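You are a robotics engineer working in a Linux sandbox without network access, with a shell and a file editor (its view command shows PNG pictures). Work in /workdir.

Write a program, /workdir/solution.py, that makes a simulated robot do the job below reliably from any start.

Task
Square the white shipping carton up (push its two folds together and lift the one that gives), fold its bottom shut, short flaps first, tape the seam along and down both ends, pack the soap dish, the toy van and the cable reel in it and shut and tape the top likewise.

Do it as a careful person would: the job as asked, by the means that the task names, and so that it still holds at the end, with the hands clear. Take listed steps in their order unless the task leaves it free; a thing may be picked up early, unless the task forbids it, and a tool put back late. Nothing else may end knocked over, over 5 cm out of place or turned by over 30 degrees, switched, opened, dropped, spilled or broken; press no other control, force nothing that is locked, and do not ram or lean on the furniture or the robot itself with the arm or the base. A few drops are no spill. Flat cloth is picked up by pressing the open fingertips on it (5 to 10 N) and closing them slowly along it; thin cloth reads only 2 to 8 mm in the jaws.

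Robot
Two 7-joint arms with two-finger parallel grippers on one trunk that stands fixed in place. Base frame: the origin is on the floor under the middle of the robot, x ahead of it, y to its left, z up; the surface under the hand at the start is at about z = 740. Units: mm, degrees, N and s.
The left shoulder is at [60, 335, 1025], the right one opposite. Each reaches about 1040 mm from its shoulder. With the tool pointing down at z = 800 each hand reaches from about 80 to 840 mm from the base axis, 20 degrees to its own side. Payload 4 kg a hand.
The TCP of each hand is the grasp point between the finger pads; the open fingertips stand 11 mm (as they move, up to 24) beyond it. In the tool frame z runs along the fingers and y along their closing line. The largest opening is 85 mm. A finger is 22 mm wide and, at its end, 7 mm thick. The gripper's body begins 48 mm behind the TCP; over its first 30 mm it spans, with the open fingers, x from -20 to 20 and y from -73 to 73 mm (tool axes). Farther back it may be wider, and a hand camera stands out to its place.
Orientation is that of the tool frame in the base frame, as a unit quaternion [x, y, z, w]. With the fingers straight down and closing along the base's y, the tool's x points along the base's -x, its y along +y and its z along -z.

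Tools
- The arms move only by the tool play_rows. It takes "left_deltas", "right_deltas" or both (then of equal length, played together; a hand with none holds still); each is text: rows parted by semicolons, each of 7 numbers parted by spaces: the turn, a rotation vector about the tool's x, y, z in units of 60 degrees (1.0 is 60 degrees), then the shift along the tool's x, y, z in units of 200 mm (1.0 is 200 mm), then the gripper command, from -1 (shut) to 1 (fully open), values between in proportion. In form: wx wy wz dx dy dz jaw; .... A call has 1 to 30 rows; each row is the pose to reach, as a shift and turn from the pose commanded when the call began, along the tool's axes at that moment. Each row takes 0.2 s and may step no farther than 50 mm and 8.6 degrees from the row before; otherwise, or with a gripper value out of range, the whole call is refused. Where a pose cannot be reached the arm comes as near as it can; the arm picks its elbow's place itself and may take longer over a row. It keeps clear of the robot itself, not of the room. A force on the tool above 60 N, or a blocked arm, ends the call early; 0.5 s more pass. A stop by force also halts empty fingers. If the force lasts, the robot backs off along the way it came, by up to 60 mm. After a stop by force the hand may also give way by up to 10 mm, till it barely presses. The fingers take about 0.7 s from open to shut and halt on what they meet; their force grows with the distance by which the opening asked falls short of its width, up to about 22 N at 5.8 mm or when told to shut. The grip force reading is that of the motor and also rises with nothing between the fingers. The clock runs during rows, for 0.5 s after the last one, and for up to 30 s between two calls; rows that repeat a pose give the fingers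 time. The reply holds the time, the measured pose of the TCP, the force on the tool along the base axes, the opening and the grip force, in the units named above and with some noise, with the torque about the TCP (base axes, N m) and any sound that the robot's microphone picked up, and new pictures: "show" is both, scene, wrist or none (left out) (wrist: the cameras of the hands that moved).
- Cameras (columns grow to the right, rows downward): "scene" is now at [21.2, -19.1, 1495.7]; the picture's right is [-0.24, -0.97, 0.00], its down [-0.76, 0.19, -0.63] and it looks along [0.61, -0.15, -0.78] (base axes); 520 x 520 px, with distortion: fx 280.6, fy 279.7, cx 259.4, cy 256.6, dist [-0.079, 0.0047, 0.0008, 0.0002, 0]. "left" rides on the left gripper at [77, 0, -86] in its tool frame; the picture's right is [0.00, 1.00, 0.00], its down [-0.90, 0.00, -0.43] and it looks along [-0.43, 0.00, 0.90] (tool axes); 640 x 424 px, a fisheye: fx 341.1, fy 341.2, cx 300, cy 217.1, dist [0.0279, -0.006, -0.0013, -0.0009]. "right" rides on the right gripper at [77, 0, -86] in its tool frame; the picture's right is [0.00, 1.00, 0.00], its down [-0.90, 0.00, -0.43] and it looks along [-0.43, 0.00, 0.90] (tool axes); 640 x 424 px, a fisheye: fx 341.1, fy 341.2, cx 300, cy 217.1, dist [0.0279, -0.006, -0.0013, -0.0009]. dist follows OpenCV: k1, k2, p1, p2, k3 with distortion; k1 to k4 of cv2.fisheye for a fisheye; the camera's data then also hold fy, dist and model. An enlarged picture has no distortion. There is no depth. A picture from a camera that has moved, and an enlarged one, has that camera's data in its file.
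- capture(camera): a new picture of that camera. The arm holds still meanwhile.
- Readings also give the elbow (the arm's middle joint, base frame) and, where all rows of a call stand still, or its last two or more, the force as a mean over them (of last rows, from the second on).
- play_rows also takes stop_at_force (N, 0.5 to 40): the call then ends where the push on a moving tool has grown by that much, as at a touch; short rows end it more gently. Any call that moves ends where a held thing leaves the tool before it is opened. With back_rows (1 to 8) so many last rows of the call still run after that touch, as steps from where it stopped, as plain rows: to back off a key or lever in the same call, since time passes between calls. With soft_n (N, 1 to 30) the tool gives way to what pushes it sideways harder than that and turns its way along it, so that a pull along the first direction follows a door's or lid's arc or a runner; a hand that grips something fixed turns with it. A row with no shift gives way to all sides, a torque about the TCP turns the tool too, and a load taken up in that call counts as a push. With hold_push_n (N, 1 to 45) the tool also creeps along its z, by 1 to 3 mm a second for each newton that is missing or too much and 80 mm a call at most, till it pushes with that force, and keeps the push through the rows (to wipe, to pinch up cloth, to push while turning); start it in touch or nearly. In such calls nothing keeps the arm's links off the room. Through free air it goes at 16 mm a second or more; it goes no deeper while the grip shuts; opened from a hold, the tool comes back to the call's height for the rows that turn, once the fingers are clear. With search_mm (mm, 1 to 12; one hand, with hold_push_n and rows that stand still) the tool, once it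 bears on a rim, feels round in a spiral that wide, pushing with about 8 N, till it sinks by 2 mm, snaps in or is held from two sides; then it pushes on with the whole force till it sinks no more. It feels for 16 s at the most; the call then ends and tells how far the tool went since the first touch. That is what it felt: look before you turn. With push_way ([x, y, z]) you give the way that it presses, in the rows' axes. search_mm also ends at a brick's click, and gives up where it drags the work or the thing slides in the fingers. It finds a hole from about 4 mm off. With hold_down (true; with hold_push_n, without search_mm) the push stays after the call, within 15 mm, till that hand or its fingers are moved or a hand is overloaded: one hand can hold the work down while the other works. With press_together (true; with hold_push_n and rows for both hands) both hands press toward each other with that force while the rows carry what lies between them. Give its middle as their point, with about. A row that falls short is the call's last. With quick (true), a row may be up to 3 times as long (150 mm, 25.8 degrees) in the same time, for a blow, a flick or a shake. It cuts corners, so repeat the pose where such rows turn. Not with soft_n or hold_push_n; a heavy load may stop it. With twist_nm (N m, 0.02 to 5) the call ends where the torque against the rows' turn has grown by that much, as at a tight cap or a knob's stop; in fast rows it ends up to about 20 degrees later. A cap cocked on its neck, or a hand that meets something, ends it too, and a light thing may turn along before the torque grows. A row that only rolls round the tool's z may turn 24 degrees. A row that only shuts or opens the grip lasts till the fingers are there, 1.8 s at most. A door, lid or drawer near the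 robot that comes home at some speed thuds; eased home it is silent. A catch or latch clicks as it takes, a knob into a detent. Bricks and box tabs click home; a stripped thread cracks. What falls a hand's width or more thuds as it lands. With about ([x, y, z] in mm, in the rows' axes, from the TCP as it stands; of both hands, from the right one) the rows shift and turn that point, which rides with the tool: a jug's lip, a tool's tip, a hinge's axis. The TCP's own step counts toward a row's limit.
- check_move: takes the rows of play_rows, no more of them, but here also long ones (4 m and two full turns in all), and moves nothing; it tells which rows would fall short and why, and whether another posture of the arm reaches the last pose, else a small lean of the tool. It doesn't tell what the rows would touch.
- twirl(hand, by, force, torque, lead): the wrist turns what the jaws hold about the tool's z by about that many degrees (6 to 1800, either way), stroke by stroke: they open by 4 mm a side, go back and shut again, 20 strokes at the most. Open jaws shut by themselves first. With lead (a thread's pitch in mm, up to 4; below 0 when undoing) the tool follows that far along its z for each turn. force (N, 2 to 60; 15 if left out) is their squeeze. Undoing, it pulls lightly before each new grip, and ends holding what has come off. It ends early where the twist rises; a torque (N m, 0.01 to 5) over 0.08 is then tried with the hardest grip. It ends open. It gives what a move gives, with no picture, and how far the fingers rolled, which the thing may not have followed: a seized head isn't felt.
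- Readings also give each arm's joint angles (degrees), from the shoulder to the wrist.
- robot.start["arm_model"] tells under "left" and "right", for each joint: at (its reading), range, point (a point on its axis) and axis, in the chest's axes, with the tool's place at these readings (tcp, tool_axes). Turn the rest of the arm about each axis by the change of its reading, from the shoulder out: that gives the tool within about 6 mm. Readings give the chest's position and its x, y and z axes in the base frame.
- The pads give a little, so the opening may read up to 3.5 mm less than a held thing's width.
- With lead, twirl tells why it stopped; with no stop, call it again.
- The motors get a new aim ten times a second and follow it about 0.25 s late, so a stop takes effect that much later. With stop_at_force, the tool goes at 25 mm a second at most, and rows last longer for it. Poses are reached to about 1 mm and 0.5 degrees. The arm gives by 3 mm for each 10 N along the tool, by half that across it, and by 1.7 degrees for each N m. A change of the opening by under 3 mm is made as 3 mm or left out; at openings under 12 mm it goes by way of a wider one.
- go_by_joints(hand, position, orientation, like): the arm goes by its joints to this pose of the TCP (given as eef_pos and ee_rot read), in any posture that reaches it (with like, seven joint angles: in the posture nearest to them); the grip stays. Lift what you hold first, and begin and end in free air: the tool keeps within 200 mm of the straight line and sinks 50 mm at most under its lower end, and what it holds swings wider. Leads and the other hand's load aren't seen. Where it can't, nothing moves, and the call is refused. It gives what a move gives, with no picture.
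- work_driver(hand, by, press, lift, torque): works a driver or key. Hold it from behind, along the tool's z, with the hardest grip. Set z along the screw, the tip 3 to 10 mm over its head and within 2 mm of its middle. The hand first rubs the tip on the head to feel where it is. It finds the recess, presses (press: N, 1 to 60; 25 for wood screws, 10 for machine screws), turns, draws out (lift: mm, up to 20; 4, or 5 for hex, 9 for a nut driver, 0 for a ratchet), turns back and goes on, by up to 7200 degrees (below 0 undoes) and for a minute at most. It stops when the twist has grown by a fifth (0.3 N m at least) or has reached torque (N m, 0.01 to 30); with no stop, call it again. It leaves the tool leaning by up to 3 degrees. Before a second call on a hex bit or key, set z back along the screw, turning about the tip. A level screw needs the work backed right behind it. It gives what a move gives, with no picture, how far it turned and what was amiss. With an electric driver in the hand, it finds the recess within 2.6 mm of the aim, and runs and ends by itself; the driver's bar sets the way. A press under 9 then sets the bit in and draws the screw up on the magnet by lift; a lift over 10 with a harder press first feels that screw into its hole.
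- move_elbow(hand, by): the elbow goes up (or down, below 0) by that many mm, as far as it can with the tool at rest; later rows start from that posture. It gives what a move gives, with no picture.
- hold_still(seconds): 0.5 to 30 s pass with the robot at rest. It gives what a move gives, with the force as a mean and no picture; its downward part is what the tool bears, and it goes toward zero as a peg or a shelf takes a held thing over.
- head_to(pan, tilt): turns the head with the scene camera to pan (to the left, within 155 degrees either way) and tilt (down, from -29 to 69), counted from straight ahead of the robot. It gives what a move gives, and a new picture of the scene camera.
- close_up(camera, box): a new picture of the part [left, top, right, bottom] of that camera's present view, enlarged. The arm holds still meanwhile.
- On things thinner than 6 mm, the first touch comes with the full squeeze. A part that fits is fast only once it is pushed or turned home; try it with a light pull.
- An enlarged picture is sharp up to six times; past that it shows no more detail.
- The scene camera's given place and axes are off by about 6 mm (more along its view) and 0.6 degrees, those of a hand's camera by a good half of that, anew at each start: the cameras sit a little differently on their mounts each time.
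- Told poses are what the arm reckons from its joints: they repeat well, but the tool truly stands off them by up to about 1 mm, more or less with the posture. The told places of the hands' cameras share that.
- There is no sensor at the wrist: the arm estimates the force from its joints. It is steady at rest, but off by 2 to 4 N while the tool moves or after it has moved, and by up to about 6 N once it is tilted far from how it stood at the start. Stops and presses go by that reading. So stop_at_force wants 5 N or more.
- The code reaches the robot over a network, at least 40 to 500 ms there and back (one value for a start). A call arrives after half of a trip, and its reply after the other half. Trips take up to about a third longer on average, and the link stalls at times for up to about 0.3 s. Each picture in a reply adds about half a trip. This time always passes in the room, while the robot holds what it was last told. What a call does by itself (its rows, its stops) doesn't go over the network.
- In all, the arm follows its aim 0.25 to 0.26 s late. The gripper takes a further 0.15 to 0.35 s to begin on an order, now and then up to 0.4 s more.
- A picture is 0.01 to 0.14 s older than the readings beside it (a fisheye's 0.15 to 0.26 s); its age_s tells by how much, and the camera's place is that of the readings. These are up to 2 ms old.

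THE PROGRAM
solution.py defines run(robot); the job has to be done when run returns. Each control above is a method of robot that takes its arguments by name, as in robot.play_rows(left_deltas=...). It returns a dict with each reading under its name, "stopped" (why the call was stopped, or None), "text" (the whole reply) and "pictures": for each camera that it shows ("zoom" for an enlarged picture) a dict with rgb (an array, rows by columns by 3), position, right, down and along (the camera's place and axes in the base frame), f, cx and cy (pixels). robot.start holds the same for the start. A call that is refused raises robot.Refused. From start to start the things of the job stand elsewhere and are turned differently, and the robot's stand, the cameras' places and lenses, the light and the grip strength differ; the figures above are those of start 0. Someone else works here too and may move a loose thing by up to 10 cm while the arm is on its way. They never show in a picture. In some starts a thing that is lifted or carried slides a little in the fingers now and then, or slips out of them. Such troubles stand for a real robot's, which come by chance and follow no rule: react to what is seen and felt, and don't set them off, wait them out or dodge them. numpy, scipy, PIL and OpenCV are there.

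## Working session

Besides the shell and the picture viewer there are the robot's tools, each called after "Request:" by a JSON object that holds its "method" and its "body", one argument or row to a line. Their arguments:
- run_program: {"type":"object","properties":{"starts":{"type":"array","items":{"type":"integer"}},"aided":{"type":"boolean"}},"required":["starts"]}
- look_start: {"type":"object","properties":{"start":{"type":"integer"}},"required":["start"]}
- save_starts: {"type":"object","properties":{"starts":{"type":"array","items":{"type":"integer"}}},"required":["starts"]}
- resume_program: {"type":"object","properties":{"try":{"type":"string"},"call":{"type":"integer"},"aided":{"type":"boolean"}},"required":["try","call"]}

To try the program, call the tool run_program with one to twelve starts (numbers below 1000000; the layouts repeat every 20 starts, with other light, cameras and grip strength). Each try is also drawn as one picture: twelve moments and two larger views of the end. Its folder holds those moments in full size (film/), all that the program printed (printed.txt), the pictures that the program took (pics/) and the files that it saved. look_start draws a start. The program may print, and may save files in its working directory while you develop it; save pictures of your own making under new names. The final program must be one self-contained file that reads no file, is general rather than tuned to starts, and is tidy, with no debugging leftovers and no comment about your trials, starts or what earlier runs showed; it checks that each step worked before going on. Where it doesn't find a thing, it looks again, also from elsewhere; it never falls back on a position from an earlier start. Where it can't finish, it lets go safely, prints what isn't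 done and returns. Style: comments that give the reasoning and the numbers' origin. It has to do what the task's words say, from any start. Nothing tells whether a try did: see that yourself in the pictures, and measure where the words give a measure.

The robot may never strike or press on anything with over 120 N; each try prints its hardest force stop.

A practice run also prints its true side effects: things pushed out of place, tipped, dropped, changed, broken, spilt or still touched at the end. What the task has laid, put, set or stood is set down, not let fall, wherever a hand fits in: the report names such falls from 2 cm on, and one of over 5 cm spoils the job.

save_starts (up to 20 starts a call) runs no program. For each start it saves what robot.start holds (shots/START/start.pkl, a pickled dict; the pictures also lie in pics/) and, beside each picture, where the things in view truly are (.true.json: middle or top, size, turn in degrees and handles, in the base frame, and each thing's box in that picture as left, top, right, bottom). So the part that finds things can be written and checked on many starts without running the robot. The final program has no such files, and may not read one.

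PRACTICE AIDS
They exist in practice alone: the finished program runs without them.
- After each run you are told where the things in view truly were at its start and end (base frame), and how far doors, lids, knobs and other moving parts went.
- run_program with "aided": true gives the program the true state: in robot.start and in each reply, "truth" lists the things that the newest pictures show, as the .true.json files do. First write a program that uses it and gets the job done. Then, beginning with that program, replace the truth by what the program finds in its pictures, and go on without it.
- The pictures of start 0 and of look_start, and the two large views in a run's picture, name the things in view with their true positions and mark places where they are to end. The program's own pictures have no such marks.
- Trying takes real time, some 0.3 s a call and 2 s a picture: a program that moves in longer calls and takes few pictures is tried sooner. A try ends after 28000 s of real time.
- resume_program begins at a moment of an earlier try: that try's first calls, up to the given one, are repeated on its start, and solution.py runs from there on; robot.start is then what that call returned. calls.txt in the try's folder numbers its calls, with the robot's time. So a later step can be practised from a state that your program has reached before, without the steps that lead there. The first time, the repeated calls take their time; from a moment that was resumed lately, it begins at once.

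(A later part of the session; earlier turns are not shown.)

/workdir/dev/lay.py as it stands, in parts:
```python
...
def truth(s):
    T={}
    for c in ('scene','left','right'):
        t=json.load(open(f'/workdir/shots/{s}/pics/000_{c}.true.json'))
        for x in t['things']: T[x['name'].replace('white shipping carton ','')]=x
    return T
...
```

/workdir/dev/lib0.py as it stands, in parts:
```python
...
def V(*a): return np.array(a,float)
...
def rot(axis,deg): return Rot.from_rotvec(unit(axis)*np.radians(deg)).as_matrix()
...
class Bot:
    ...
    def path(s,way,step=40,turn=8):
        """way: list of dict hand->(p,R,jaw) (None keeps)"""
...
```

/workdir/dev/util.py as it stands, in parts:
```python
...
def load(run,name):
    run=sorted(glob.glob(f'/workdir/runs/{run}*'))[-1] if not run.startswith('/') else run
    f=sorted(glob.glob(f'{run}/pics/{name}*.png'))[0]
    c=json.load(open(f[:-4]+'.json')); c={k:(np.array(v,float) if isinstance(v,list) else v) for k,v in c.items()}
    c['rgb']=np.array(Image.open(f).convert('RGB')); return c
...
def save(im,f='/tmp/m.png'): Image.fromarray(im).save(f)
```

```bash
cd /workdir/dev; for f in e4 e5 e6 e7 e8 e9; do echo "#### $f"; cat $f.py; done
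```

```text
#### e4
def cs(d): return np.cos(np.radians(d)),np.sin(np.radians(d))
def tipz(w): return 24-57+np.sqrt(57**2-max(w/2-6.3,0)**2)
def main(b):
    t=b.truth['inside']; Rc=rot(Z,t['yaw']+90); a,u=Rc[:,0],Rc[:,1]
    o=V(*t['top'])+a*45; o[2]=740
    def P(aa,uu,z): return o+a*aa+u*uu+Z*z
    def L(c,tilt): R=frame(rot(a,-tilt)@-Z,x=u); return (c-R@V(-11,0,24),R,0)
    def Rr(c,tilt): R=frame(rot(a,tilt)@-Z,x=-u); return (c-R@V(-11,0,24),R,0)
    travel(b,{'left':L(P(0,110,150),9),'right':Rr(P(0,-250,150),20)})
    b.go({'left':L(P(0,110,15),9),'right':Rr(P(0,-250,20),20)},{'left':L(P(0,110,3.6),9),'right':Rr(P(0,-250,8),20),'step':3})
    def at(th,s,tl,sh=0,dn=0,tr=20):
        c,sn=cs(th); f=P(0,-100-140*c,3.3+140*sn); l=P(0,100,max(3.6,22*cs(tl)[1]+.3)); e=unit(P(0,100,3.3)-f)
        return {'left':L(l-u*(s+sh),tl),'right':Rr(f+e*s-u*sh-Z*dn,tr)}
    b.go(at(2,0,9),at(2,20,9),at(4,21,9),at(8,21,9),step=3); b.say('8')
    b.go(at(14,14,9),at(22,8,9),at(30,5,9),step=5); b.say('30')
    b.go(*[at(th,3,9+(th-30)*.2,(th-30)*70/60) for th in range(35,91,5)],step=8); b.say('90')
    b.go(at(90,2,21,70,3),step=2); b.say('press')
    def top(th,dz,w=50,tilt=15):
        c,sn=cs(th); R=frame(rot(a,-tilt)@-Z,x=u); return {'left':(P(0,-170+45-140*c,1.5+140*sn+1.5+dz)-R@V(11,0,tipz(w)),R,w)}
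    b.go({'left':L(P(0,55,12),21)},{'left':L(P(0,75,180),21)},top(90,35),top(90,8)); b.say('left over'); report(b,'',keys=['wall'])
    b.go(top(90,-4),step=2); b.say('left on')
    b.go({'right':at(90,-60,21,70,0)['right']},step=15); b.say('right off'); report(b,'',keys=['wall'])
    for th1,th2 in ((93,120),(123,143)):
        b.go(*[top(th,np.interp(th,[100,125],[-4,-1])) for th in np.linspace(th1,th2,8)],step=8); b.say(str(th2)); report(b,'',keys=['wall'])
    peek(b,'scene',P(0,-70,80),60)
    b.go(*[top(th,np.interp(th,[90,120],[4,0])) for th in np.linspace(140,90,14)],step=8); b.say('90'); report(b,'',keys=['wall'])
    b.go(top(90,60)); b.say('off'); report(b,'',keys=['wall'])
#### e5
def cs(d): return np.cos(np.radians(d)),np.sin(np.radians(d))
def tipz(w): return 24-57+np.sqrt(57**2-max(w/2-6.3,0)**2)
def main(b):
    Rc=rot(Z,1); a,u=Rc[:,0],Rc[:,1]
    o=V(474,131.8,740)
    def P(aa,uu,z): return o+a*aa+u*uu+Z*z
    def top(th,dz,w=50,tilt=15):
        c,sn=cs(th); R=frame(rot(a,-tilt)@-Z,x=u); return {'left':(P(0,-170+45-140*c,6.5+140*sn+dz)-R@V(11,0,tipz(w)),R,w)}
    b.jaw['left']=50
    def go(*w,**k):
        try: b.go(*w,**k)
        except Abort as e: print('  ..',e); b.go(w[-1],step=8)
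    for dwell in (0.5,20):
        go(*[top(th,-2) for th in np.linspace(123,135,4)],step=8); b.still(dwell); b.say('135'); report(b,'',keys=['wall'])
        go(*[top(th,np.interp(th,[90,120],[3,-1])) for th in np.linspace(133,110,6)],step=8)
        go(*[top(th,np.interp(th,[90,120],[3,-1])) for th in np.linspace(105,90,4)],top(90,20),step=8); b.say('90'); report(b,'',keys=['wall'])
        if dwell<1:
            go(top(82,-5),step=3); go(*[top(th,-5) for th in np.linspace(85,120,8)],step=8)
#### e6
def cs(d): return np.cos(np.radians(d)),np.sin(np.radians(d))
def tipz(w): return 24-57+np.sqrt(57**2-max(w/2-6.3,0)**2)
def go(b,*w,**k):
    try: return b.go(*w,**k)
    except Abort as e:
        if 'held thing' not in str(e): raise
        print('  ..',e); return b.go(w[-1],step=8)
def clamp(C,u,roll,gap,pitch=40,w=40):
    """both hands on the end walls round point C"""
    up=rot(u,roll)@Z; c,s=cs(pitch); out={}
    for h,sg in (('left',1),('right',-1)):
        R=frame(-sg*u*c-up*s,x=up); out[h]=(C+sg*u*(103.5+gap)-R@V(11,0,tipz(w)),R,w)
    return out
def main(b):
    u=rot(Z,2)@Y; C=V(479,48,740+73)
    travel(b,clamp(C+Z*140,u,-25,40)); print(b.joints('left'),b.joints('right'))
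    go(b,clamp(C,u,-25,25),clamp(C,u,-25,6)); b.say('near'); report(b,'',keys=['wall'])
    for g in (0,-3,-6):
        go(b,clamp(C,u,-25,g),step=3); b.say('gap %d'%g)
    go(b,clamp(C+Z*85,u,-25,-6),step=20); b.say('up'); report(b,'',keys=['wall'])
    go(b,*[clamp(C+Z*85,u,r,-6) for r in np.linspace(-25,65,16)[1:]]); b.say('turned'); report(b,''); print(b.joints('left'),b.joints('right'))
    go(b,clamp(C+Z*58,u,65,-6),step=10); b.say('low')
    for z in (54,52,50,48): go(b,clamp(C+Z*z,u,65,-6),step=2); b.say('z %d'%z)
    report(b,'')
    go(b,clamp(C+Z*50,u,65,8),step=3); go(b,clamp(C+Z*80,u,65,50)); report(b,'off')
#### e7
def main(b):
    u=rot(Z,2)@Y; C=V(479,48,861)
    def both(al,gap=0,r=50):
        t=np.interp(al,[60,120],[15,2]); return {'left':flap(C,u,102,47.5,al,r,t,gap),'right':flap(C,-u,102,47.5,al,r,t,gap)}
    b.go({h:(b.cmd[h][0]+Z*70,) for h in HANDS})
    travel(b,both(0,40)); b.go(both(0,5)); b.say('at')
    for top,dw in ((90,0.5),(120,0.5),(135,0.5),(135,10)):
        go(b,*[both(al) for al in np.arange(0 if top==90 else 30,top+1,7.5)]); b.still(dw); b.say(str(top)); report(b,'',keys=['bottom','left wall'])
        go(b,*[both(al) for al in np.arange(top,29,-7.5)],both(30,5)); report(b,'rel',keys=['bottom','left wall'])
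#### e8
def main(b):
    def pinch(C,beta,gap,z=25,tilt=18):
        u=dirn(beta); c,s=cs(tilt); out={}
        for h,sg in (('left',1),('right',-1)):
            R=frame(-Z*c-sg*u*s,x=u); out[h]=(C+sg*u*(103.5+gap)+Z*z-R@V(-11*sg,0,24),R,0)
        return out
    C=V(479,47,861)
    b.go({h:(b.cmd[h][0]+Z*60,) for h in HANDS})
    travel(b,pinch(C+Z*130,92,25)); b.go(pinch(C,92,15)); b.go(pinch(C,92,-5),step=4); b.say('pinch')
    b.go(pinch(C+Z*8,92,-5),step=4); b.go(*[pinch(C+Z*8,be,-5) for be in np.linspace(92,35,11)[1:]],pinch(C-Z*1,35,-5),step=12); b.say('turned'); print(b.joints('left'),b.joints('right'))
    b.go(pinch(C,35,10),step=5); b.go(pinch(C+Z*170,35,25)); report(b,'',keys=['bottom','left wall'])
    u=dirn(35); n=np.cross(Z,u)
    def both(al,gap=0,r=48):
        return {'left':flap(C,n,72,51.5,al,r,25,gap),'right':flap(C,-n,72,51.5,al,r,25,gap)}
    travel(b,{h:(v[0]+Z*70,v[1],0) for h,v in both(0,30).items()}); print(b.joints('left'),b.joints('right'))
    b.go(both(0,20),both(0,5))
    go(b,*[both(al) for al in np.arange(0,91,7.5)]); b.say('90'); go(b,both(90,-4),step=2); b.still(10); b.say('90+'); report(b,'',keys=['bottom','left wall'])
    peek(b,'scene',C+Z*50,60)
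    go(b,*[both(al) for al in np.arange(90,29,-7.5)],both(30,30)); report(b,'rel',keys=['bottom','left wall'])
    peek(b,'scene',C+Z*50,60)
#### e9
def main(b):
    C=V(478.5,47,861); u=dirn(35.5); n=np.cross(Z,u)
    def both(al,gap=0,r=50):
        t=np.interp(al,[60,120],[15,0])
        def flap2(out):
            c,s=cs(al); d=-out*s+Z*c; nn=out*c+Z*s
            ct,st=cs(t); R=frame(-Z*ct-out*st,x=out)
            tip=C+out*102+Z*47.5+d*r+nn*(1.5+gap+11*abs(nn@R[:,0]))
            return (tip-R@V(0,0,24),R,0)
        return {'left':flap2(u),'right':flap2(-u)}
    go(b,*[both(al) for al in np.linspace(80,152,10)]); b.still(10)
    go(b,*[both(al) for al in np.linspace(152,80,10)],both(80,5),both(80,100)); report(b,'rel',keys=['bottom','left wall'])
    def both(al,gap=0,r=48):
        return {'left':flap(C,n,72,51.5,al,r,25,gap),'right':flap(C,-n,72,51.5,al,r,25,gap)}
    travel(b,{h:(v[0]+Z*70,v[1],0) for h,v in both(0,30).items()}); print(b.joints('left'),b.joints('right'))
    b.go(both(0,20),both(0,5))
    go(b,*[both(al) for al in np.arange(0,31,7.5)]); b.say('30'); report(b,'',keys=['bottom','left wall'])
    go(b,*[both(al) for al in np.arange(30,91,7.5)]); b.say('90'); go(b,both(90,-4),step=2); b.still(10); b.say('90+'); report(b,'',keys=['bottom','left wall'])
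    peek(b,'scene',C+Z*50,60)
    go(b,*[both(al) for al in np.arange(90,29,-7.5)],both(30,30)); report(b,'rel',keys=['bottom','left wall'])
    peek(b,'scene',C+Z*50,60)
```

```bash
cd /workdir/dev; for f in e10 e11 e13 e14; do echo "#### $f"; cat $f.py; done; cat mk.sh mont.py util.py lay.py; cat /tmp/v1.py
```

```text
#### e10
def main(b):
    C=V(481,44,861); u=dirn(35); n=np.cross(Z,u); top=C[2]+53.5
    b.go({h:(b.cmd[h][0]+Z*70,) for h in HANDS})
    Rh=frame(-Z,x=u)
    def hold(uu,dz,w=60): return {'right':(C+u*uu+Z*(53.5+dz+tipz(w)),Rh,w)}
    c=V(515,356,769); Rg=rot(Z,11); p,R=c+Rg@V(-40,-17,0),Rg@DOWN
    travel(b,{'left':(p+Z*200,R,50)})
    travel(b,hold(68,80))
    go(b,hold(68,40),step=20); go(b,hold(68,-6),step=5); b.say('hold'); report(b,'',keys=['bottom','left wall'])
    b.move('left',p+Z*3,step=20); b.grip('left',0,5); b.say('grip')
    b.move('left',p+Z*150,step=15); b.move('left',p+Z*290); b.say('lifted'); b.shot('scene'); print(b.truth['blue tape gun'])
    start=C-u*(103.5+12)+Z*(53.5-50)
    travel(b,{'left':gun(start-u*30+Z*120,-70,u)}); print(b.joints('left')); b.say('over')
    b.move('left',*gun(start-u*20,-70,u)); b.say('before'); print(b.joints('left')); b.shot('scene'); print(b.truth['blue tape gun'])
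    peek(b,'scene',start+Z*40,70)
#### e11
def main(b):
    C=V(480.5,43,861); u=dirn(34.5); n=np.cross(Z,u)
    b.jaw['right']=60; b.cmd['right']=(b.cmd['right'][0]-Z*5,b.cmd['right'][1])
    b.move('right',b.cmd['right'][0]-Z*7,step=2); b.say('hold')
    def G(uu,z,psi,a=0,F=0):
        N=u*cs(a)[0]-Z*cs(a)[1]; gx=u*cs(psi)[0]+Z*cs(psi)[1]; gy=np.cross(n,gx)
        return {'left':gun(C+u*uu+Z*(53.5+z)+F*(gx*(N@gx)/1.5+gy*(N@gy)/0.38),psi,u)}
    def st(tag,*w,**k):
        r=b.go(*w,**k); p,R=b.pose('left'); print(tag,'e',(p-b.cmd['left'][0])@np.c_[u,n,Z],'F',b.force('left')@np.c_[u,n,Z],'M%.2f'%(b.moment('left')@n),'w',b.width('left'))
    st('free',G(-120,-70,-70),step=10)
    st('F5.5',G(-115.5,-70,-70,0,5.5),step=3)
    for z in (-50,-30,-10): st('z%d'%z,G(-115.5,z,-70,0,5.5),step=4)
    st('over',G(-117,8,-70),G(-110,18,-70),G(-92,18,-70),step=6)
    st('down',G(-90,12,-70,90,6),step=3)
    for uu in (-70,-50,-30): st('u%d'%uu,G(uu,12,-70,90,6),step=5)
    peek(b,'scene',C-u*60+Z*30,45)
    go(b,{'right':(b.cmd['right'][0]+Z*15,)},step=3); report(b,'off',keys=['bottom'])
#### e13
def main(b):
    C=V(480.5,43,861); u=dirn(34.5); n=np.cross(Z,u)
    def G(uu,z,psi,a=0,F=0):
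        N=u*cs(a)[0]-Z*cs(a)[1]; gx=u*cs(psi)[0]+Z*cs(psi)[1]; gy=np.cross(n,gx)
        return {'left':gun(C+u*uu+Z*(53.5+z)+F*(gx*(N@gx)/1.5+gy*(N@gy)/0.38),psi,u)}
    def st(tag,*w,**k):
        r=go(b,*w,**k); p,R=b.pose('left'); print(tag,'e',(p-b.cmd['left'][0])@np.c_[u,n,Z],'F',b.force('left')@np.c_[u,n,Z],'M%.2f'%(b.moment('left')@n),'w',b.width('left'))
    Rh=frame(-Z,x=u)
    def hold(uu,dz,nn=0,w=60): return {'right':(C+u*uu+n*nn+Z*(53.5+dz+tipz(w)),Rh,w)}
    st('F',G(-30,12,-70,90,6),step=3)
    go(b,hold(68,40),hold(68,60,-260),hold(-70,60,-260))
    for uu,psi in ((-10,-80),(10,-92),(30,-104),(50,-115),(70,-125)): st('u%d'%uu,G(uu,12,psi,90,6),step=5,turn=4)
    go(b,hold(-70,40)); go(b,hold(-70,-8),step=6); b.say('hold')
    st('u90',G(90,12,-130,90,6),step=5)
    st('u103',G(103.5,12,-135,90,4),step=5)
    for a,psi in ((120,-140),(150,-145),(180,-150)):
        st('a%d'%a,G(103.5-12*cs(a)[0],12*cs(a)[1],psi,a,5.5),step=4,turn=4)
    for z in (-10,-30,-50,-60): st('z%d'%z,G(115.5,z,-150,180,5.5),step=4)
    b.shot('scene'); b.shot('left')
    for psi in (-135,-125,-115): st('psi%d'%psi,G(115.5,-60,psi,180,4),step=4,turn=4)
    st('away',G(160,-60,-115),step=8)
    st('up',G(180,60,-115),step=15)
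    peek(b,'scene',C+u*60+Z*30,45); report(b,'',keys=['bottom'])
#### e14
def main(b):
    t0=time.time(); print('wall',time.strftime('%X'))
    C=V(479,42,861); u=dirn(35); n=np.cross(Z,u)
    b.jaw['right']=60; b.cmd['right']=(b.cmd['right'][0]-Z*8,b.cmd['right'][1])
    def G(uu,z,psi,a=0,F=0):
        N=u*cs(a)[0]-Z*cs(a)[1]; gx=u*cs(psi)[0]+Z*cs(psi)[1]; gy=np.cross(n,gx)
        return {'left':gun(C+u*uu+Z*(53.5+z)+F*(gx*(N@gx)/1.5+gy*(N@gy)/0.38),psi,u)}
    def st(tag,*w,**k):
        r=go(b,*w,**k); p,R=b.pose('left'); print(tag,'e',(p-b.cmd['left'][0])@np.c_[u,n,Z],'F',b.force('left')@np.c_[u,n,Z],'M%.2f'%(b.moment('left')@n),'w',b.width('left'))
    st('over',G(98,19,-135),G(116,18,-145),G(124,4,-152),G(122,-14,-155),step=8)
    st('press',G(115.5,-14,-155,180,6),step=3)
    for z in (-30,-50,-58): st('z%d'%z,G(115.5,z,-155,180,6),step=4)
    st('back',G(130,-58,-155),step=8)
    for psi in (-140,-130,-120,-110): st('psi%d'%psi,G(130,-58,psi),step=4,turn=5)
    st('away',G(160,-58,-115),step=15)
    st('up',G(180,60,-115),G(100,120,-100),step=25)
    b.move('left',b.cmd['left'][0]+n*250)
    go(b,{'right':(b.cmd['right'][0]+Z*30,)},step=10); 
    b.move('right',b.cmd['right'][0]+Z*170)
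    travel(b,{'right':campose(C+u*160+Z*220,C+u*100+Z*20,u)}); b.shot('right'); report(b,'',keys=['bottom'])
    print('wall',time.strftime('%X'),time.time()-t0)
#!/bin/bash
# usage: mk.sh part1 part2 ... -> solution.py
cd /workdir/dev; cat "$@" > ../solution.py; python3 -m py_compile ../solution.py
import sys,glob
from PIL import Image, ImageDraw
# usage: mont.py run cols scale pattern...
run=sorted(glob.glob(f'/workdir/runs/{sys.argv[1]}*'))[-1]; cols=int(sys.argv[2]); sc=float(sys.argv[3])
fs=[]
for p in sys.argv[4:]:
    fs+=sorted(glob.glob(f'{run}/{p}' if '/' in p or p.endswith('.png') else f'{run}/pics/{p}*.png'))
ims=[Image.open(f).convert('RGB') for f in fs]
ims=[i.resize((int(i.width*sc),int(i.height*sc)),Image.LANCZOS) for i in ims]
w=max(i.width for i in ims); h=max(i.height for i in ims)
W=Image.new('RGB',(w*cols,h*((len(ims)+cols-1)//cols)))
for k,(i,f) in enumerate(zip(ims,fs)):
    W.paste(i,((k%cols)*w,(k//cols)*h)); ImageDraw.Draw(W).text(((k%cols)*w+3,(k//cols)*h+3),f.split('/')[-1][:-4],fill=(255,0,255))
W.save('/tmp/m.png'); print(len(fs),W.size)
from lib0 import *
import json,glob
from PIL import Image
def load(run,name):
    run=sorted(glob.glob(f'/workdir/runs/{run}*'))[-1] if not run.startswith('/') else run
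    f=sorted(glob.glob(f'{run}/pics/{name}*.png'))[0]
    c=json.load(open(f[:-4]+'.json')); c={k:(np.array(v,float) if isinstance(v,list) else v) for k,v in c.items()}
    c['rgb']=np.array(Image.open(f).convert('RGB')); return c
def rectify(c,o,ax,ay,xr,yr,res,grid=10):
    xs=np.arange(xr[0],xr[1],res); ys=np.arange(yr[1],yr[0],-res)
    P=o+xs[None,:,None]*ax+ys[:,None,None]*ay
    uv=project(c,P).astype(np.float32); im=cv2.remap(c['rgb'],uv[...,0],uv[...,1],cv2.INTER_CUBIC)
    if grid:
        ov=im.copy()
        for x in range(int(np.ceil(xr[0]/grid)*grid),xr[1],grid):
            u=int(round((x-xr[0])/res)); cv2.line(ov,(u,0),(u,im.shape[0]),(0,255,0),1)
        for y in range(int(np.ceil(yr[0]/grid)*grid),yr[1],grid):
            v=int(round((yr[1]-y)/res)); cv2.line(ov,(0,v),(im.shape[1],v),(0,255,0),1)
        im=cv2.addWeighted(im,.8,ov,.2,0)
        for x in range(int(np.ceil(xr[0]/grid/2)*grid*2),xr[1],grid*2): cv2.putText(im,str(x),(int((x-xr[0])/res),12),0,.35,(255,0,0),1)
        for y in range(int(np.ceil(yr[0]/grid/2)*grid*2),yr[1],grid*2): cv2.putText(im,str(y),(0,int((yr[1]-y)/res)),0,.35,(255,0,0),1)
    return im
def save(im,f='/tmp/m.png'): Image.fromarray(im).save(f)
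from util import *
import pickle
def truth(s):
    T={}
    for c in ('scene','left','right'):
        t=json.load(open(f'/workdir/shots/{s}/pics/000_{c}.true.json'))
        for x in t['things']: T[x['name'].replace('white shipping carton ','')]=x
    return T
if __name__=='__main__':
  for s in range(20):
    T=truth(s); i=T['inside']; yaw=i['yaw']+90; a=rot(Z,yaw)@X; o=V(*i['top'])+45*a
    g=[v for k,v in T.items() if 'gun' in k][0]; b=[v for k,v in T.items() if 'board' in k][0]
    other=[k for k in T if not any(w in k for w in('flap','wall','inside','gun','board','dish','van','reel'))]
    print(s,'carton',o[:2].round(),yaw,'gun',g['centre'][:2],g['yaw'],'board',b['centre'][:2],b['yaw'],[(k,T[k].get('centre'),T[k].get('yaw'),T[k].get('size')) for k in other])
import sys,time,json,pickle; sys.path.insert(0,'/workdir/dev')
exec(''.join(open('/workdir/src/'+f).read() for f in ('a_geom.py','b_things.py','c_vision.py')))
from lay import truth
np.set_printoptions(precision=1,suppress=True,linewidth=200)
def sh(views,thing,g,reach,turns):
    p=search(views,thing,g,reach,turns); return refine(views,thing,p)
for s in range(int(sys.argv[1]),int(sys.argv[2])):
    st=pickle.load(open(f'/workdir/shots/{s}/start.pkl','rb')); T={**truth((s+20)%40),**truth(s)}
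    t0=time.time(); v=View(st['pictures']['scene']); o=f'{s:2d}'
    i=T['inside']; yaw=i['yaw']+180; c=vec(*i['top'])+45*heading(yaw-90)
    p,q=sh([v],Tube(),(420,150,90,2),250,range(-30,31,6)); o+=f' C{p-(c[0],c[1],yaw,2)} {q:.2f}'
    for th,key,g,turns in ((GUN,'blue tape gun',(460,420,0),range(-42,43,7)),(DISH,'soap dish',(500,-250,0),range(0,180,20)),(VAN,'toy van',(500,-250,0),range(0,180,20)),(REEL,'cable reel',(500,-250,0),(0,))):
        p,q=sh([v],th,g,280,turns); t=T.get(key)
        if t: e=p-(*t['centre'][:2],t['yaw']); e[2]=wrap(e[2],180 if th is not GUN else 360); o+=f' {key[-4:]}{e if th is not REEL else e[:2]} {q:.2f}'
        else: o+=f' ?{p}'
    print(o,'%.1fs'%(time.time()-t0))
```

View /workdir/start0/pics/000_scene.png

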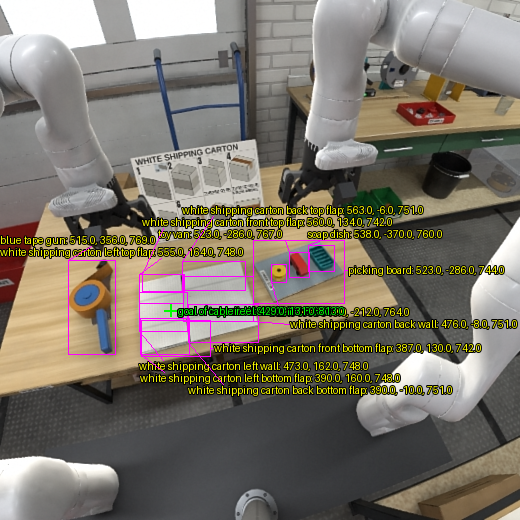

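```bash
cd /workdir; ls runs | tr '\n' ' '; echo; cat runs/*/printed.txt | grep -h -E "TEXT|ABORT|\.\. " | sed -E 's/[-0-9.]+/N/g' | cut -c1-330 | sort | uniq -c | sort -rn | head -40; ls runs/036*; python3 - <<'E'
import pickle
s=pickle.load(open('/workdir/shots/0/start.pkl','rb'))
print([k for k in s]); print(s['arm_model']['left']); print({k:v for k,v in s['pictures']['left'].items() if k!='rgb'})
E
```

```text
002_start4 003_start0 004_start0 005_start0 006_start0 007_start0 008_start0 009_start0 010_start0 011_start0 012_start0 013_start0 014_start0 015_start0 016_start0 017_start0 018_start0 019_start0 020_start0 021_start0 022_start0 023_start0 024_start0 025_start0 026_start0 027_start0 028_start0 029_start0 030_start0 031_start0 032_start0 033_start0 034_start0 035_start0 036_start0 037_start0 037_start13 037_start19 037_start6 
     26    TEXT: heard: rip
     12    TEXT: stops so far: N, the hardest at N N
     10    TEXT: right joints allow a turn about the tool's z of: [N, N]
      8    TEXT: stops so far: N, the hardest at N N / stopped in row N (left hand): the force on the tool passed its limit at N N (the readings are from after the stop); the commanded pose is now the measured one
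      3    TEXT: left joints allow a turn about the tool's z of: [N, N]
      3    TEXT: left hand out of reach, approached as far as the arm can: row N (row N: joint N at its end (N is at the shoulder); short by N mm and N degrees)
      2 ABORT None
      2   N stopped in row N (right hand): the held thing left the tool; the commanded pose is now the measured one
      2    TEXT: stops so far: N
      2    TEXT: heard: snap
      1 ABORT stopped in row N (right hand): the force on the tool passed its limit at N N (the readings are from after the stop); the commanded pose is now the measured one
      1 ABORT stopped in row N (left hand): the held thing left the tool; the commanded pose is now the measured one
      1 ABORT stopped in row N (left hand): the force on the tool passed its limit at N N (the readings are from after the stop); the commanded pose is now the measured one
      1    TEXT: stops so far: N, the hardest at N N / stopped in row N (right hand): the force on the tool passed its limit at N N (the readings are from after the stop); the commanded pose is now the measured one
      1    TEXT: stops so far: N / stopped in row N (right hand): the arm was blocked (hand on something outside); the commanded pose is now the measured one
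      1    TEXT: stopped in row N (right hand): the held thing left the tool; the commanded pose is now the measured one
      1    TEXT: stopped in row N (right hand): the force on the tool passed its limit at N N (the readings are from after the stop); the commanded pose is now the measured one
      1    TEXT: stopped in row N (right hand): the force on the tool changed by as much as was asked; the commanded pose now lies on the row's line, as far along as the tool got
      1    TEXT: stopped in row N (left hand): the held thing left the tool; the commanded pose is now the measured one
      1    TEXT: stopped in row N (left hand): the force on the tool passed its limit at N N (the readings are from after the stop); the commanded pose is now the measured one
      1    TEXT: stopped in row N (left hand): the force on the tool changed by as much as was asked; the commanded pose now lies on the row's line, as far along as the tool got
      1    TEXT: right joints allow a turn about the tool's z of: [N, N] / stopped in row N (right hand): the force on the tool changed by as much as was asked; the commanded pose now lies on the row's line, as far along as the tool got
      1    TEXT: right hand out of reach, approached as far as the arm can: row N (row N: the arm would meet the robot's body; short by N mm and N degrees)
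      1    TEXT: left joints allow a turn about the tool's z of: [N, N] / stopped in row N (left hand): the force on the tool changed by as much as was asked; the commanded pose now lies on the row's line, as far along as the tool got
      1    TEXT: left joints allow a turn about the tool's z of: [N, N] / right joints allow a turn about the tool's z of: [N, N]
      1    TEXT: left hand out of reach, approached as far as the arm can: row N (row N: the arm would meet the other arm; short by N mm and N degrees) / heard: rip, rip
      1    TEXT: left hand out of reach, approached as far as the arm can: row N (row N: the arm would meet the other arm; short by N mm and N degrees)
      1    TEXT: heard: snap, rip
      1    TEXT: heard: rip / stopped in row N (right hand): the held thing left the tool; the commanded pose is now the measured one
calls.txt
film
film.png
pics
printed.txt
solution.py
['stopped', 'text', 'time', 'left_eef_pos', 'left_ee_rot', 'left_force', 'left_moment', 'left_grip_width', 'left_finger_force', 'left_joint angles', 'left_elbow', 'right_eef_pos', 'right_ee_rot', 'right_force', 'right_moment', 'right_grip_width', 'right_finger_force', 'right_joint angles', 'right_elbow', 'chest position', 'chest axes', 'head pan, tilt', 'pictures', 'arm_model']
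{'at': [3.31, 17.16, -31.73, 79.21, 8.97, 86.14, 145.47], 'range': [[-175.0, 175.0], [-126.0, 126.0], [-175.0, 175.0], [2.0, 145.0], [-175.0, 175.0], [-117.0, 117.0], [-175.0, 175.0]], 'point': [[60.0, 330.0, -128.4], [60.3, 335.4, 0.0], [122.6, 338.1, 201.0], [181.1, 329.3, 403.0], [348.9, 206.3, 389.9], [436.0, 146.3, 382.8], [435.8, 146.3, 215.3]], 'axis': [[0.0, 0.0, -1.0], [0.0577, 0.9983, 0.0], [0.2945, -0.017, 0.9555], [0.5508, 0.8201, -0.1551], [0.8223, -0.565, -0.0676], [0.5664, 0.8242, 0.0004], [-0.0001, 0.0006, -1.0]], 'slides': [False, False, False, False, False, False, False], 'tcp': [435.8, 146.4, 73.3], 'tool_axes': [[-1.0, -0.0005, 0.0001], [-0.0005, 1.0, 0.0006], [-0.0001, 0.0006, -1.0]]}
{'position': array([ 359.7,  147.2, 1184.3]), 'right': array([-8.e-04,  1.e+00,  6.e-04]), 'down': array([9.024e-01, 5.000e-04, 4.308e-01]), 'along': array([ 4.308e-01,  8.000e-04, -9.024e-01]), 'f': 341.1, 'cx': 300.0, 'cy': 217.1, 'fy': 341.2, 'dist': array([ 0.0279, -0.006 , -0.0013, -0.0009]), 'model': 'fisheye', 'age_s': 0.205}
```

```bash
cd /workdir; cat runs/035*/printed.txt | cut -c1-220; cat runs/036*/printed.txt | cut -c1-220; cat runs/028*/printed.txt | cut -c1-220; cat runs/029*/printed.txt | cut -c1-250; python3 dev/lay.py 2>/dev/null || (cd dev; python3 lay.py | cut -c1-200)
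```

```text
   TEXT: heard: rip
F e [ 0.4 -0.7  2.2] F [ 1.  -0.3 -0.1] M-0.39 w 22.0
   TEXT: heard: rip
   TEXT: heard: rip
u-10 e [0.2 0.3 1.8] F [0.2 0.5 6.1] M-0.44 w 22.0
   TEXT: heard: rip
u10 e [-1.3 -0.3  2.5] F [-1.4  0.7  5.8] M-0.13 w 22.0
   TEXT: heard: rip
u30 e [-1.7 -0.1  3.4] F [-3.1 -0.9  8.6] M0.02 w 22.0
   TEXT: heard: rip
u50 e [-1.9 -0.1  3.5] F [-2.   0.2  8. ] M0.55 w 22.0
   TEXT: heard: rip
u70 e [-1.2  0.2  3. ] F [-1.4 -1.1  7.5] M0.54 w 22.0
hold t=328 | L p[ 613.3  128.4 1099.3] e[-1.1 -0.6  3. ] F[ 0.2 -1.9  7. ] w22.0 | R p[422.1   4.8 933.5] e[-0.7  1.4  8.2] F[-4.  -1.1 13.5] w53.2
   TEXT: heard: rip
u90 e [-1.6 -0.1  1.9] F [-2.1 -0.1  6.3] M0.56 w 22.4
   TEXT: heard: rip
u103 e [0.7 0.8 1.1] F [ 1.6 -2.2  3.7] M0.09 w 22.4
a120 e [-0.3  0.6 -0.3] F [-1.5 -1.8 -0.9] M-0.52 w 22.0
a150 e [-0.5 -0.1 -0.7] F [-2.5 -1.2 -2.5] M-0.47 w 22.0
a180 e [ 0.4  0.5 -0. ] F [-0.1 -1.7 -0.6] M-0.64 w 22.0
z-10 e [3.3 0.9 6.1] F [ 4.6 -1.6  7.9] M-0.13 w 22.0
z-30 e [ 9.7  2.3 14.5] F [14.8 -3.9 19.4] M0.63 w 23.1
   TEXT: heard: rip
z-50 e [-0.1  0.3 -0.1] F [-1.5 -2.4 -1.6] M-0.55 w 22.8
z-60 e [-0.1  0.  -0.5] F [-1.5 -0.6 -1.2] M-0.60 w 22.8
psi-135 e [-0.2 -0.5 -0.1] F [-1.9 -0.4 -2.6] M-0.44 w 22.8
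   TEXT: heard: snap
psi-125 e [ 0.6  1.  -0.4] F [-0.7 -1.3 -2.4] M-0.57 w 22.8
psi-115 e [6.2 0.9 4.3] F [ 7.9 -0.8  3.8] M-1.03 w 22.8
away e [-0.5  0.2 -1.2] F [-1.2 -0.9 -3.6] M-0.20 w 22.8
up e [-0.4 -0.3 -0.5] F [-1.  -0.9 -2.1] M-0.35 w 22.8
: ribofl=91.0 babofl=90.4 frbofl=90.3 lebofl=91.8  white  [437.0, 100.0, 861.0] yaw -144.0 tilt 90 inside [479.0, 42.0, 906.0] yaw -144.0 tilt None
wall 20:42:22
   TEXT: heard: rip
over e [4.4 0.4 0.4] F [-2.6 -1.7 -1.9] M-0.50 w 22.0
press e [4.5 0.2 0.7] F [-0.8 -2.6 -1.4] M-0.68 w 22.0
z-30 e [ 4.7  0.7 -0.6] F [-0.7 -2.3 -1.3] M-0.57 w 22.0
z-50 e [ 4.7  0.8 -0.3] F [-1.5 -1.6 -1.7] M-0.66 w 22.0
z-58 e [ 4.8  0.6 -0.5] F [-2.7 -0.2 -1.3] M-0.67 w 22.0
back e [4.8 0.5 0.4] F [-1.6 -2.5 -2.5] M-0.45 w 22.0
psi-140 e [ 4.6  0.2 -0.8] F [-0.1 -1.4 -2.1] M-0.41 w 22.0
psi-130 e [ 2.6 -0.  -1.4] F [-1.  -1.8 -2.3] M-0.47 w 22.0
psi-120 e [ 2.7  0.3 -2.5] F [-0.4 -2.4 -3.3] M-0.33 w 22.0
psi-110 e [5.8 0.2 0.4] F [ 4.2 -1.3  1.8] M-0.57 w 22.0
away e [ 2.6 -0.2 -2.1] F [-0.3 -0.5 -3.4] M-0.19 w 22.0
   TEXT: heard: snap
up e [-2.7 -0.3 -4.7] F [-1.2 -0.8 -3. ] M-0.23 w 22.0
: lebofl=91.8 frbofl=90.3 babofl=90.3 ribofl=91.0  white  [440.0, 102.0, 861.0] yaw -143.0 tilt 90 inside [484.0, 45.0, 906.0] yaw -143.0 tilt None
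wall 20:44:10 108.26641941070557
rel: lebofl=96.9 ribofl=97.1 frbofl=0.0 babofl=0.0 lewa=87.2  white  [438.0, 107.0, 861.0] yaw -144.0 tilt 90 inside [481.0, 49.0, 906.0] yaw -144.0 tilt None
[  18.4   -1.6    2.8  112.4  -19.7   51.3 -131.2] [ 15.4  41.3  -2.5  50.4 -22.4  96.1 -73. ]
30 t=224 | L p[438.9 101.8 978.7] e[-1.9  2.  -1. ] F[-4.1  5.3  0.4] w0.0 | R p[519.6 -10.3 980.4] e[ 3.4 -4.5  0.7] F[ 3.3 -6.   0.7] w0.0
: frbofl=26.7 babofl=26.6 ribofl=91.0 lebofl=91.9 lewa=87.3  white  [439.0, 104.0, 862.0] yaw -143.0 tilt 89 inside [482.0, 48.0, 907.0] yaw -143.0 tilt None
90 t=227 | L p[458.7  75.7 944.7] e[0.  0.9 4.3] F[-1.1  3.   7. ] w0.0 | R p[500.2  17.5 945.4] e[ 1.9 -1.7  5. ] F[ 2.1 -4.1  6. ] w0.0
90+ t=238 | L p[458.9  75.1 940.7] e[0.2 0.3 4.3] F[-0.9  2.   6. ] w0.0 | R p[499.8  18.1 940.9] e[ 1.5 -1.1  4.5] F[ 2.  -1.3  4.5] w0.0
: frbofl=88.3 babofl=87.9 ribofl=91.0 lebofl=91.8 lewa=87.2  white  [441.0, 103.0, 861.0] yaw -143.0 tilt 90 inside [484.0, 45.0, 906.0] yaw -143.0 tilt None
rel: babofl=51.5 frbofl=51.7 ribofl=91.0 lebofl=91.8 lewa=87.2  white  [440.0, 102.0, 861.0] yaw -143.0 tilt 90 inside [483.0, 45.0, 906.0] yaw -143.0 tilt None
hold t=262 | L p[479.  331.6 969.3] e[ 0.  -0.1  0.3] F[ 0.2 -1.4  0.5] w50.4 | R p[537.5  83.3 933. ] e[0.8 0.3 5.7] F[-1.3  0.   9.4] w61.6
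: lebofl=91.8 frbofl=87.8 lewa=87.3 babofl=87.1 ribofl=91.0  white  [440.0, 102.0, 861.0] yaw -143.0 tilt 90 inside [483.0, 45.0, 906.0] yaw -143.0 tilt None
grip t=267 | L p[479.1 331.7 772.2] e[0.1 0.  0.2] F[ 0.5 -0.4  0.6] w22.0 | R p[537.7  83.4 932.5] e[1.  0.4 5.2] F[-0.9  0.7  9. ] w61.6
lifted t=271 | L p[ 478.4  332.1 1059.3] e[-0.6  0.4  0.3] F[-0.9 -0.3 -5.9] w22.0 | R p[537.7  83.4 932.4] e[1.  0.4 5.1] F[-1.1  0.6  9. ] w61.6
{'name': 'blue tape gun', 'centre': [519.0, 357.0, 1031.0], 'size': [307.0, 125.0, 58.0], 'yaw': 11.0, 'tilt': 38, 'foot_top_z': [913.0, 1149.0], 'handles': [[450.0, 326.0, 1089.0]]}
[-23.5 -34.5 -65.  112.9 -41.7  30.   38.1]
over t=277 | L p[ 284.4  -99.2 1155.6] e[-0.3  0.4  0.7] F[ 0.8 -0.1 -2.4] w22.0 | R p[537.8  83.3 932.3] e[1.1 0.3 5. ] F[-0.8  0.5  8.6] w61.6
before t=279 | L p[ 292.3  -93.2 1035. ] e[-0.6  0.6  0.1] F[-0.1 -0.9 -3. ] w22.0 | R p[537.8  83.3 932.3] e[1.1 0.3 5. ] F[-0.8  0.5  8.8] w61.6
[-37.9 -22.7 -97.7 128.8 -48.   -3.   43.1]
{'name': 'blue tape gun', 'centre': [291.0, -89.0, 980.0], 'size': [307.0, 125.0, 58.0], 'yaw': 34.0, 'tilt': 90, 'foot_top_z': [815.0, 1146.0], 'handles': [[278.0, -98.0, 1074.0]]}
0 carton [474. 132.] 1.0 gun [515.0, 356.0] 11.0 board [523.0, -286.0] -170.0 []
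1 carton [386. 152.] -1.0 gun [447.0, 438.0] -6.0 board [473.0, -240.0] -121.0 [('carton leaflet', [765.0, 146.0, 873.0], -83.0, [420.0, 193.0, 265.0])]
0 carton [474. 132.] 1.0 gun [515.0, 356.0] 11.0 board [523.0, -286.0] -170.0 []
1 carton [386. 152.] -1.0 gun [447.0, 438.0] -6.0 board [473.0, -240.0] -121.0 [('carton leaflet', [765.0, 146.0, 873.0], -83.0, [420.0, 193.0, 265.0])]Traceback (most recent call last):
  File "/workdir/dev/lay.py", line 12, in <module>
    g=[v for k,v in T.items() if 'gun' in k][0]; b=[v for k,v in T.items() if 'board' in k][0]
      ~~~~~~~~~~~~~~~~~~~~~~~~~~~~~~~~~~~~~~^^^
IndexError: list index out of range
```

```bash
cd /workdir/dev; cat > /tmp/l2.py <<'E'
import sys; sys.path.insert(0,'/workdir/dev')
from lay import *
import matplotlib; matplotlib.use('Agg')
import matplotlib.pyplot as plt
fig,ax=plt.subplots(4,5,figsize=(20,11))
def rect(a,c,yaw,l,w,**k):
    d=rot(Z,yaw)@X; n=np.cross(Z,d); P=np.array([V(c[0],c[1],0)+d*i*l/2+n*j*w/2 for i,j in((1,1),(1,-1),(-1,-1),(-1,1),(1,1))]); a.plot(-P[:,1],P[:,0],**k)
for s in range(20):
    T={**truth(s+20),**truth(s)}; a=ax.flat[s]
    i=T['inside']; yaw=i['yaw']+90; A=rot(Z,yaw)@X; o=V(*i['top'])+45*A; u=np.cross(Z,A)
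    rect(a,o-u*70,yaw,243,342,c='k')
    for k,v in T.items():
        if any(w in k for w in('gun','board','dish','van','reel','leaflet')): rect(a,v['centre'],v['yaw'],v['size'][0],v['size'][1],c={'g':'b'}.get(k[-3],'r'))
    a.set_xlim(-680,520); a.set_ylim(180,850); a.set_aspect('equal'); a.set_title(str(s),fontsize=9); a.grid(alpha=.3)
plt.tight_layout(); plt.savefig('/tmp/m.png',dpi=80)
E
python3 /tmp/l2.py
```

```text
Traceback (most recent call last):
  File "/tmp/l2.py", line 3, in <module>
    import matplotlib; matplotlib.use('Agg')
    ^^^^^^^^^^^^^^^^^
ModuleNotFoundError: No module named 'matplotlib'
```

View /tmp/m.png

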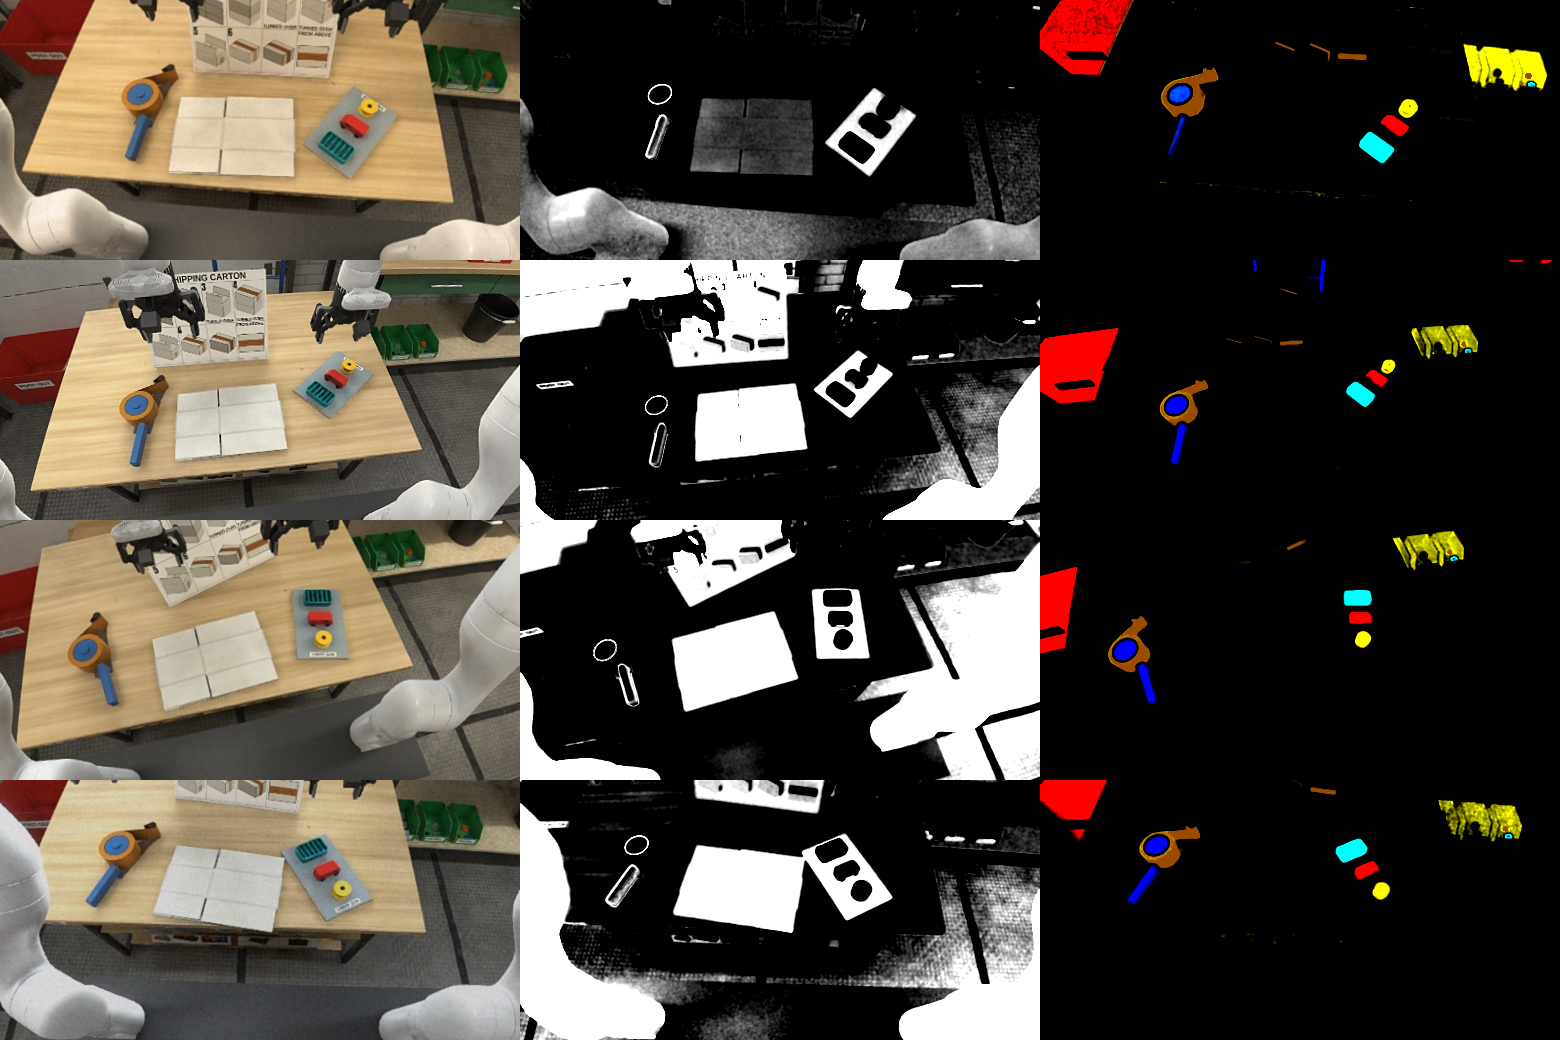

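```bash
cd /workdir/dev; cat > /tmp/l2.py <<'E'
import sys; sys.path.insert(0,'/workdir/dev')
from lay import *
k=0.3; W,H=int(1200*k),int(680*k)
im=np.full((H*5,W*4,3),255,np.uint8)
def px(s,P): return np.array([((680-p[1])*k+(s%4)*W,(860-p[0])*k+(s//4)*H) for p in P]).round().astype(np.int32)
def rect(s,c,yaw,l,w,col):
    d=rot(Z,yaw)@X; n=np.cross(Z,d); P=[V(c[0],c[1],0)+d*i*l/2+n*j*w/2 for i,j in((1,1),(1,-1),(-1,-1),(-1,1))]; cv2.polylines(im,[px(s,P)],True,col,1)
for s in range(20):
    T={**truth(s+20),**truth(s)}
    for x in range(200,860,100): cv2.polylines(im,[px(s,[(x,680),(x,-520)])],False,(230,230,230))
    for y in range(-500,680,100): cv2.polylines(im,[px(s,[(180,y),(860,y)])],False,(230,230,230) if y else (150,150,150))
    cv2.polylines(im,[px(s,[(180,680),(860,680),(860,-520),(180,-520)])],True,(0,0,0))
    i=T['inside']; yaw=i['yaw']+90; A=rot(Z,yaw)@X; o=V(*i['top'])+45*A; u=np.cross(Z,A)
    rect(s,o-u*70,yaw,243,342,(0,0,0))
    for kk,v in T.items():
        if any(w in kk for w in('gun','board','dish','van','reel','leaflet')): rect(s,v['centre'],v['yaw'],v['size'][0],v['size'][1],(0,0,255) if 'gun' in kk else (255,0,0))
    rect(s,(450,90),90,207,146,(0,180,0))
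    cv2.putText(im,str(s),tuple(int(v) for v in px(s,[(810,660)])[0]),0,.5,(0,0,0),1)
save(im)
E
python3 /tmp/l2.py
```

```text
(no output)
```

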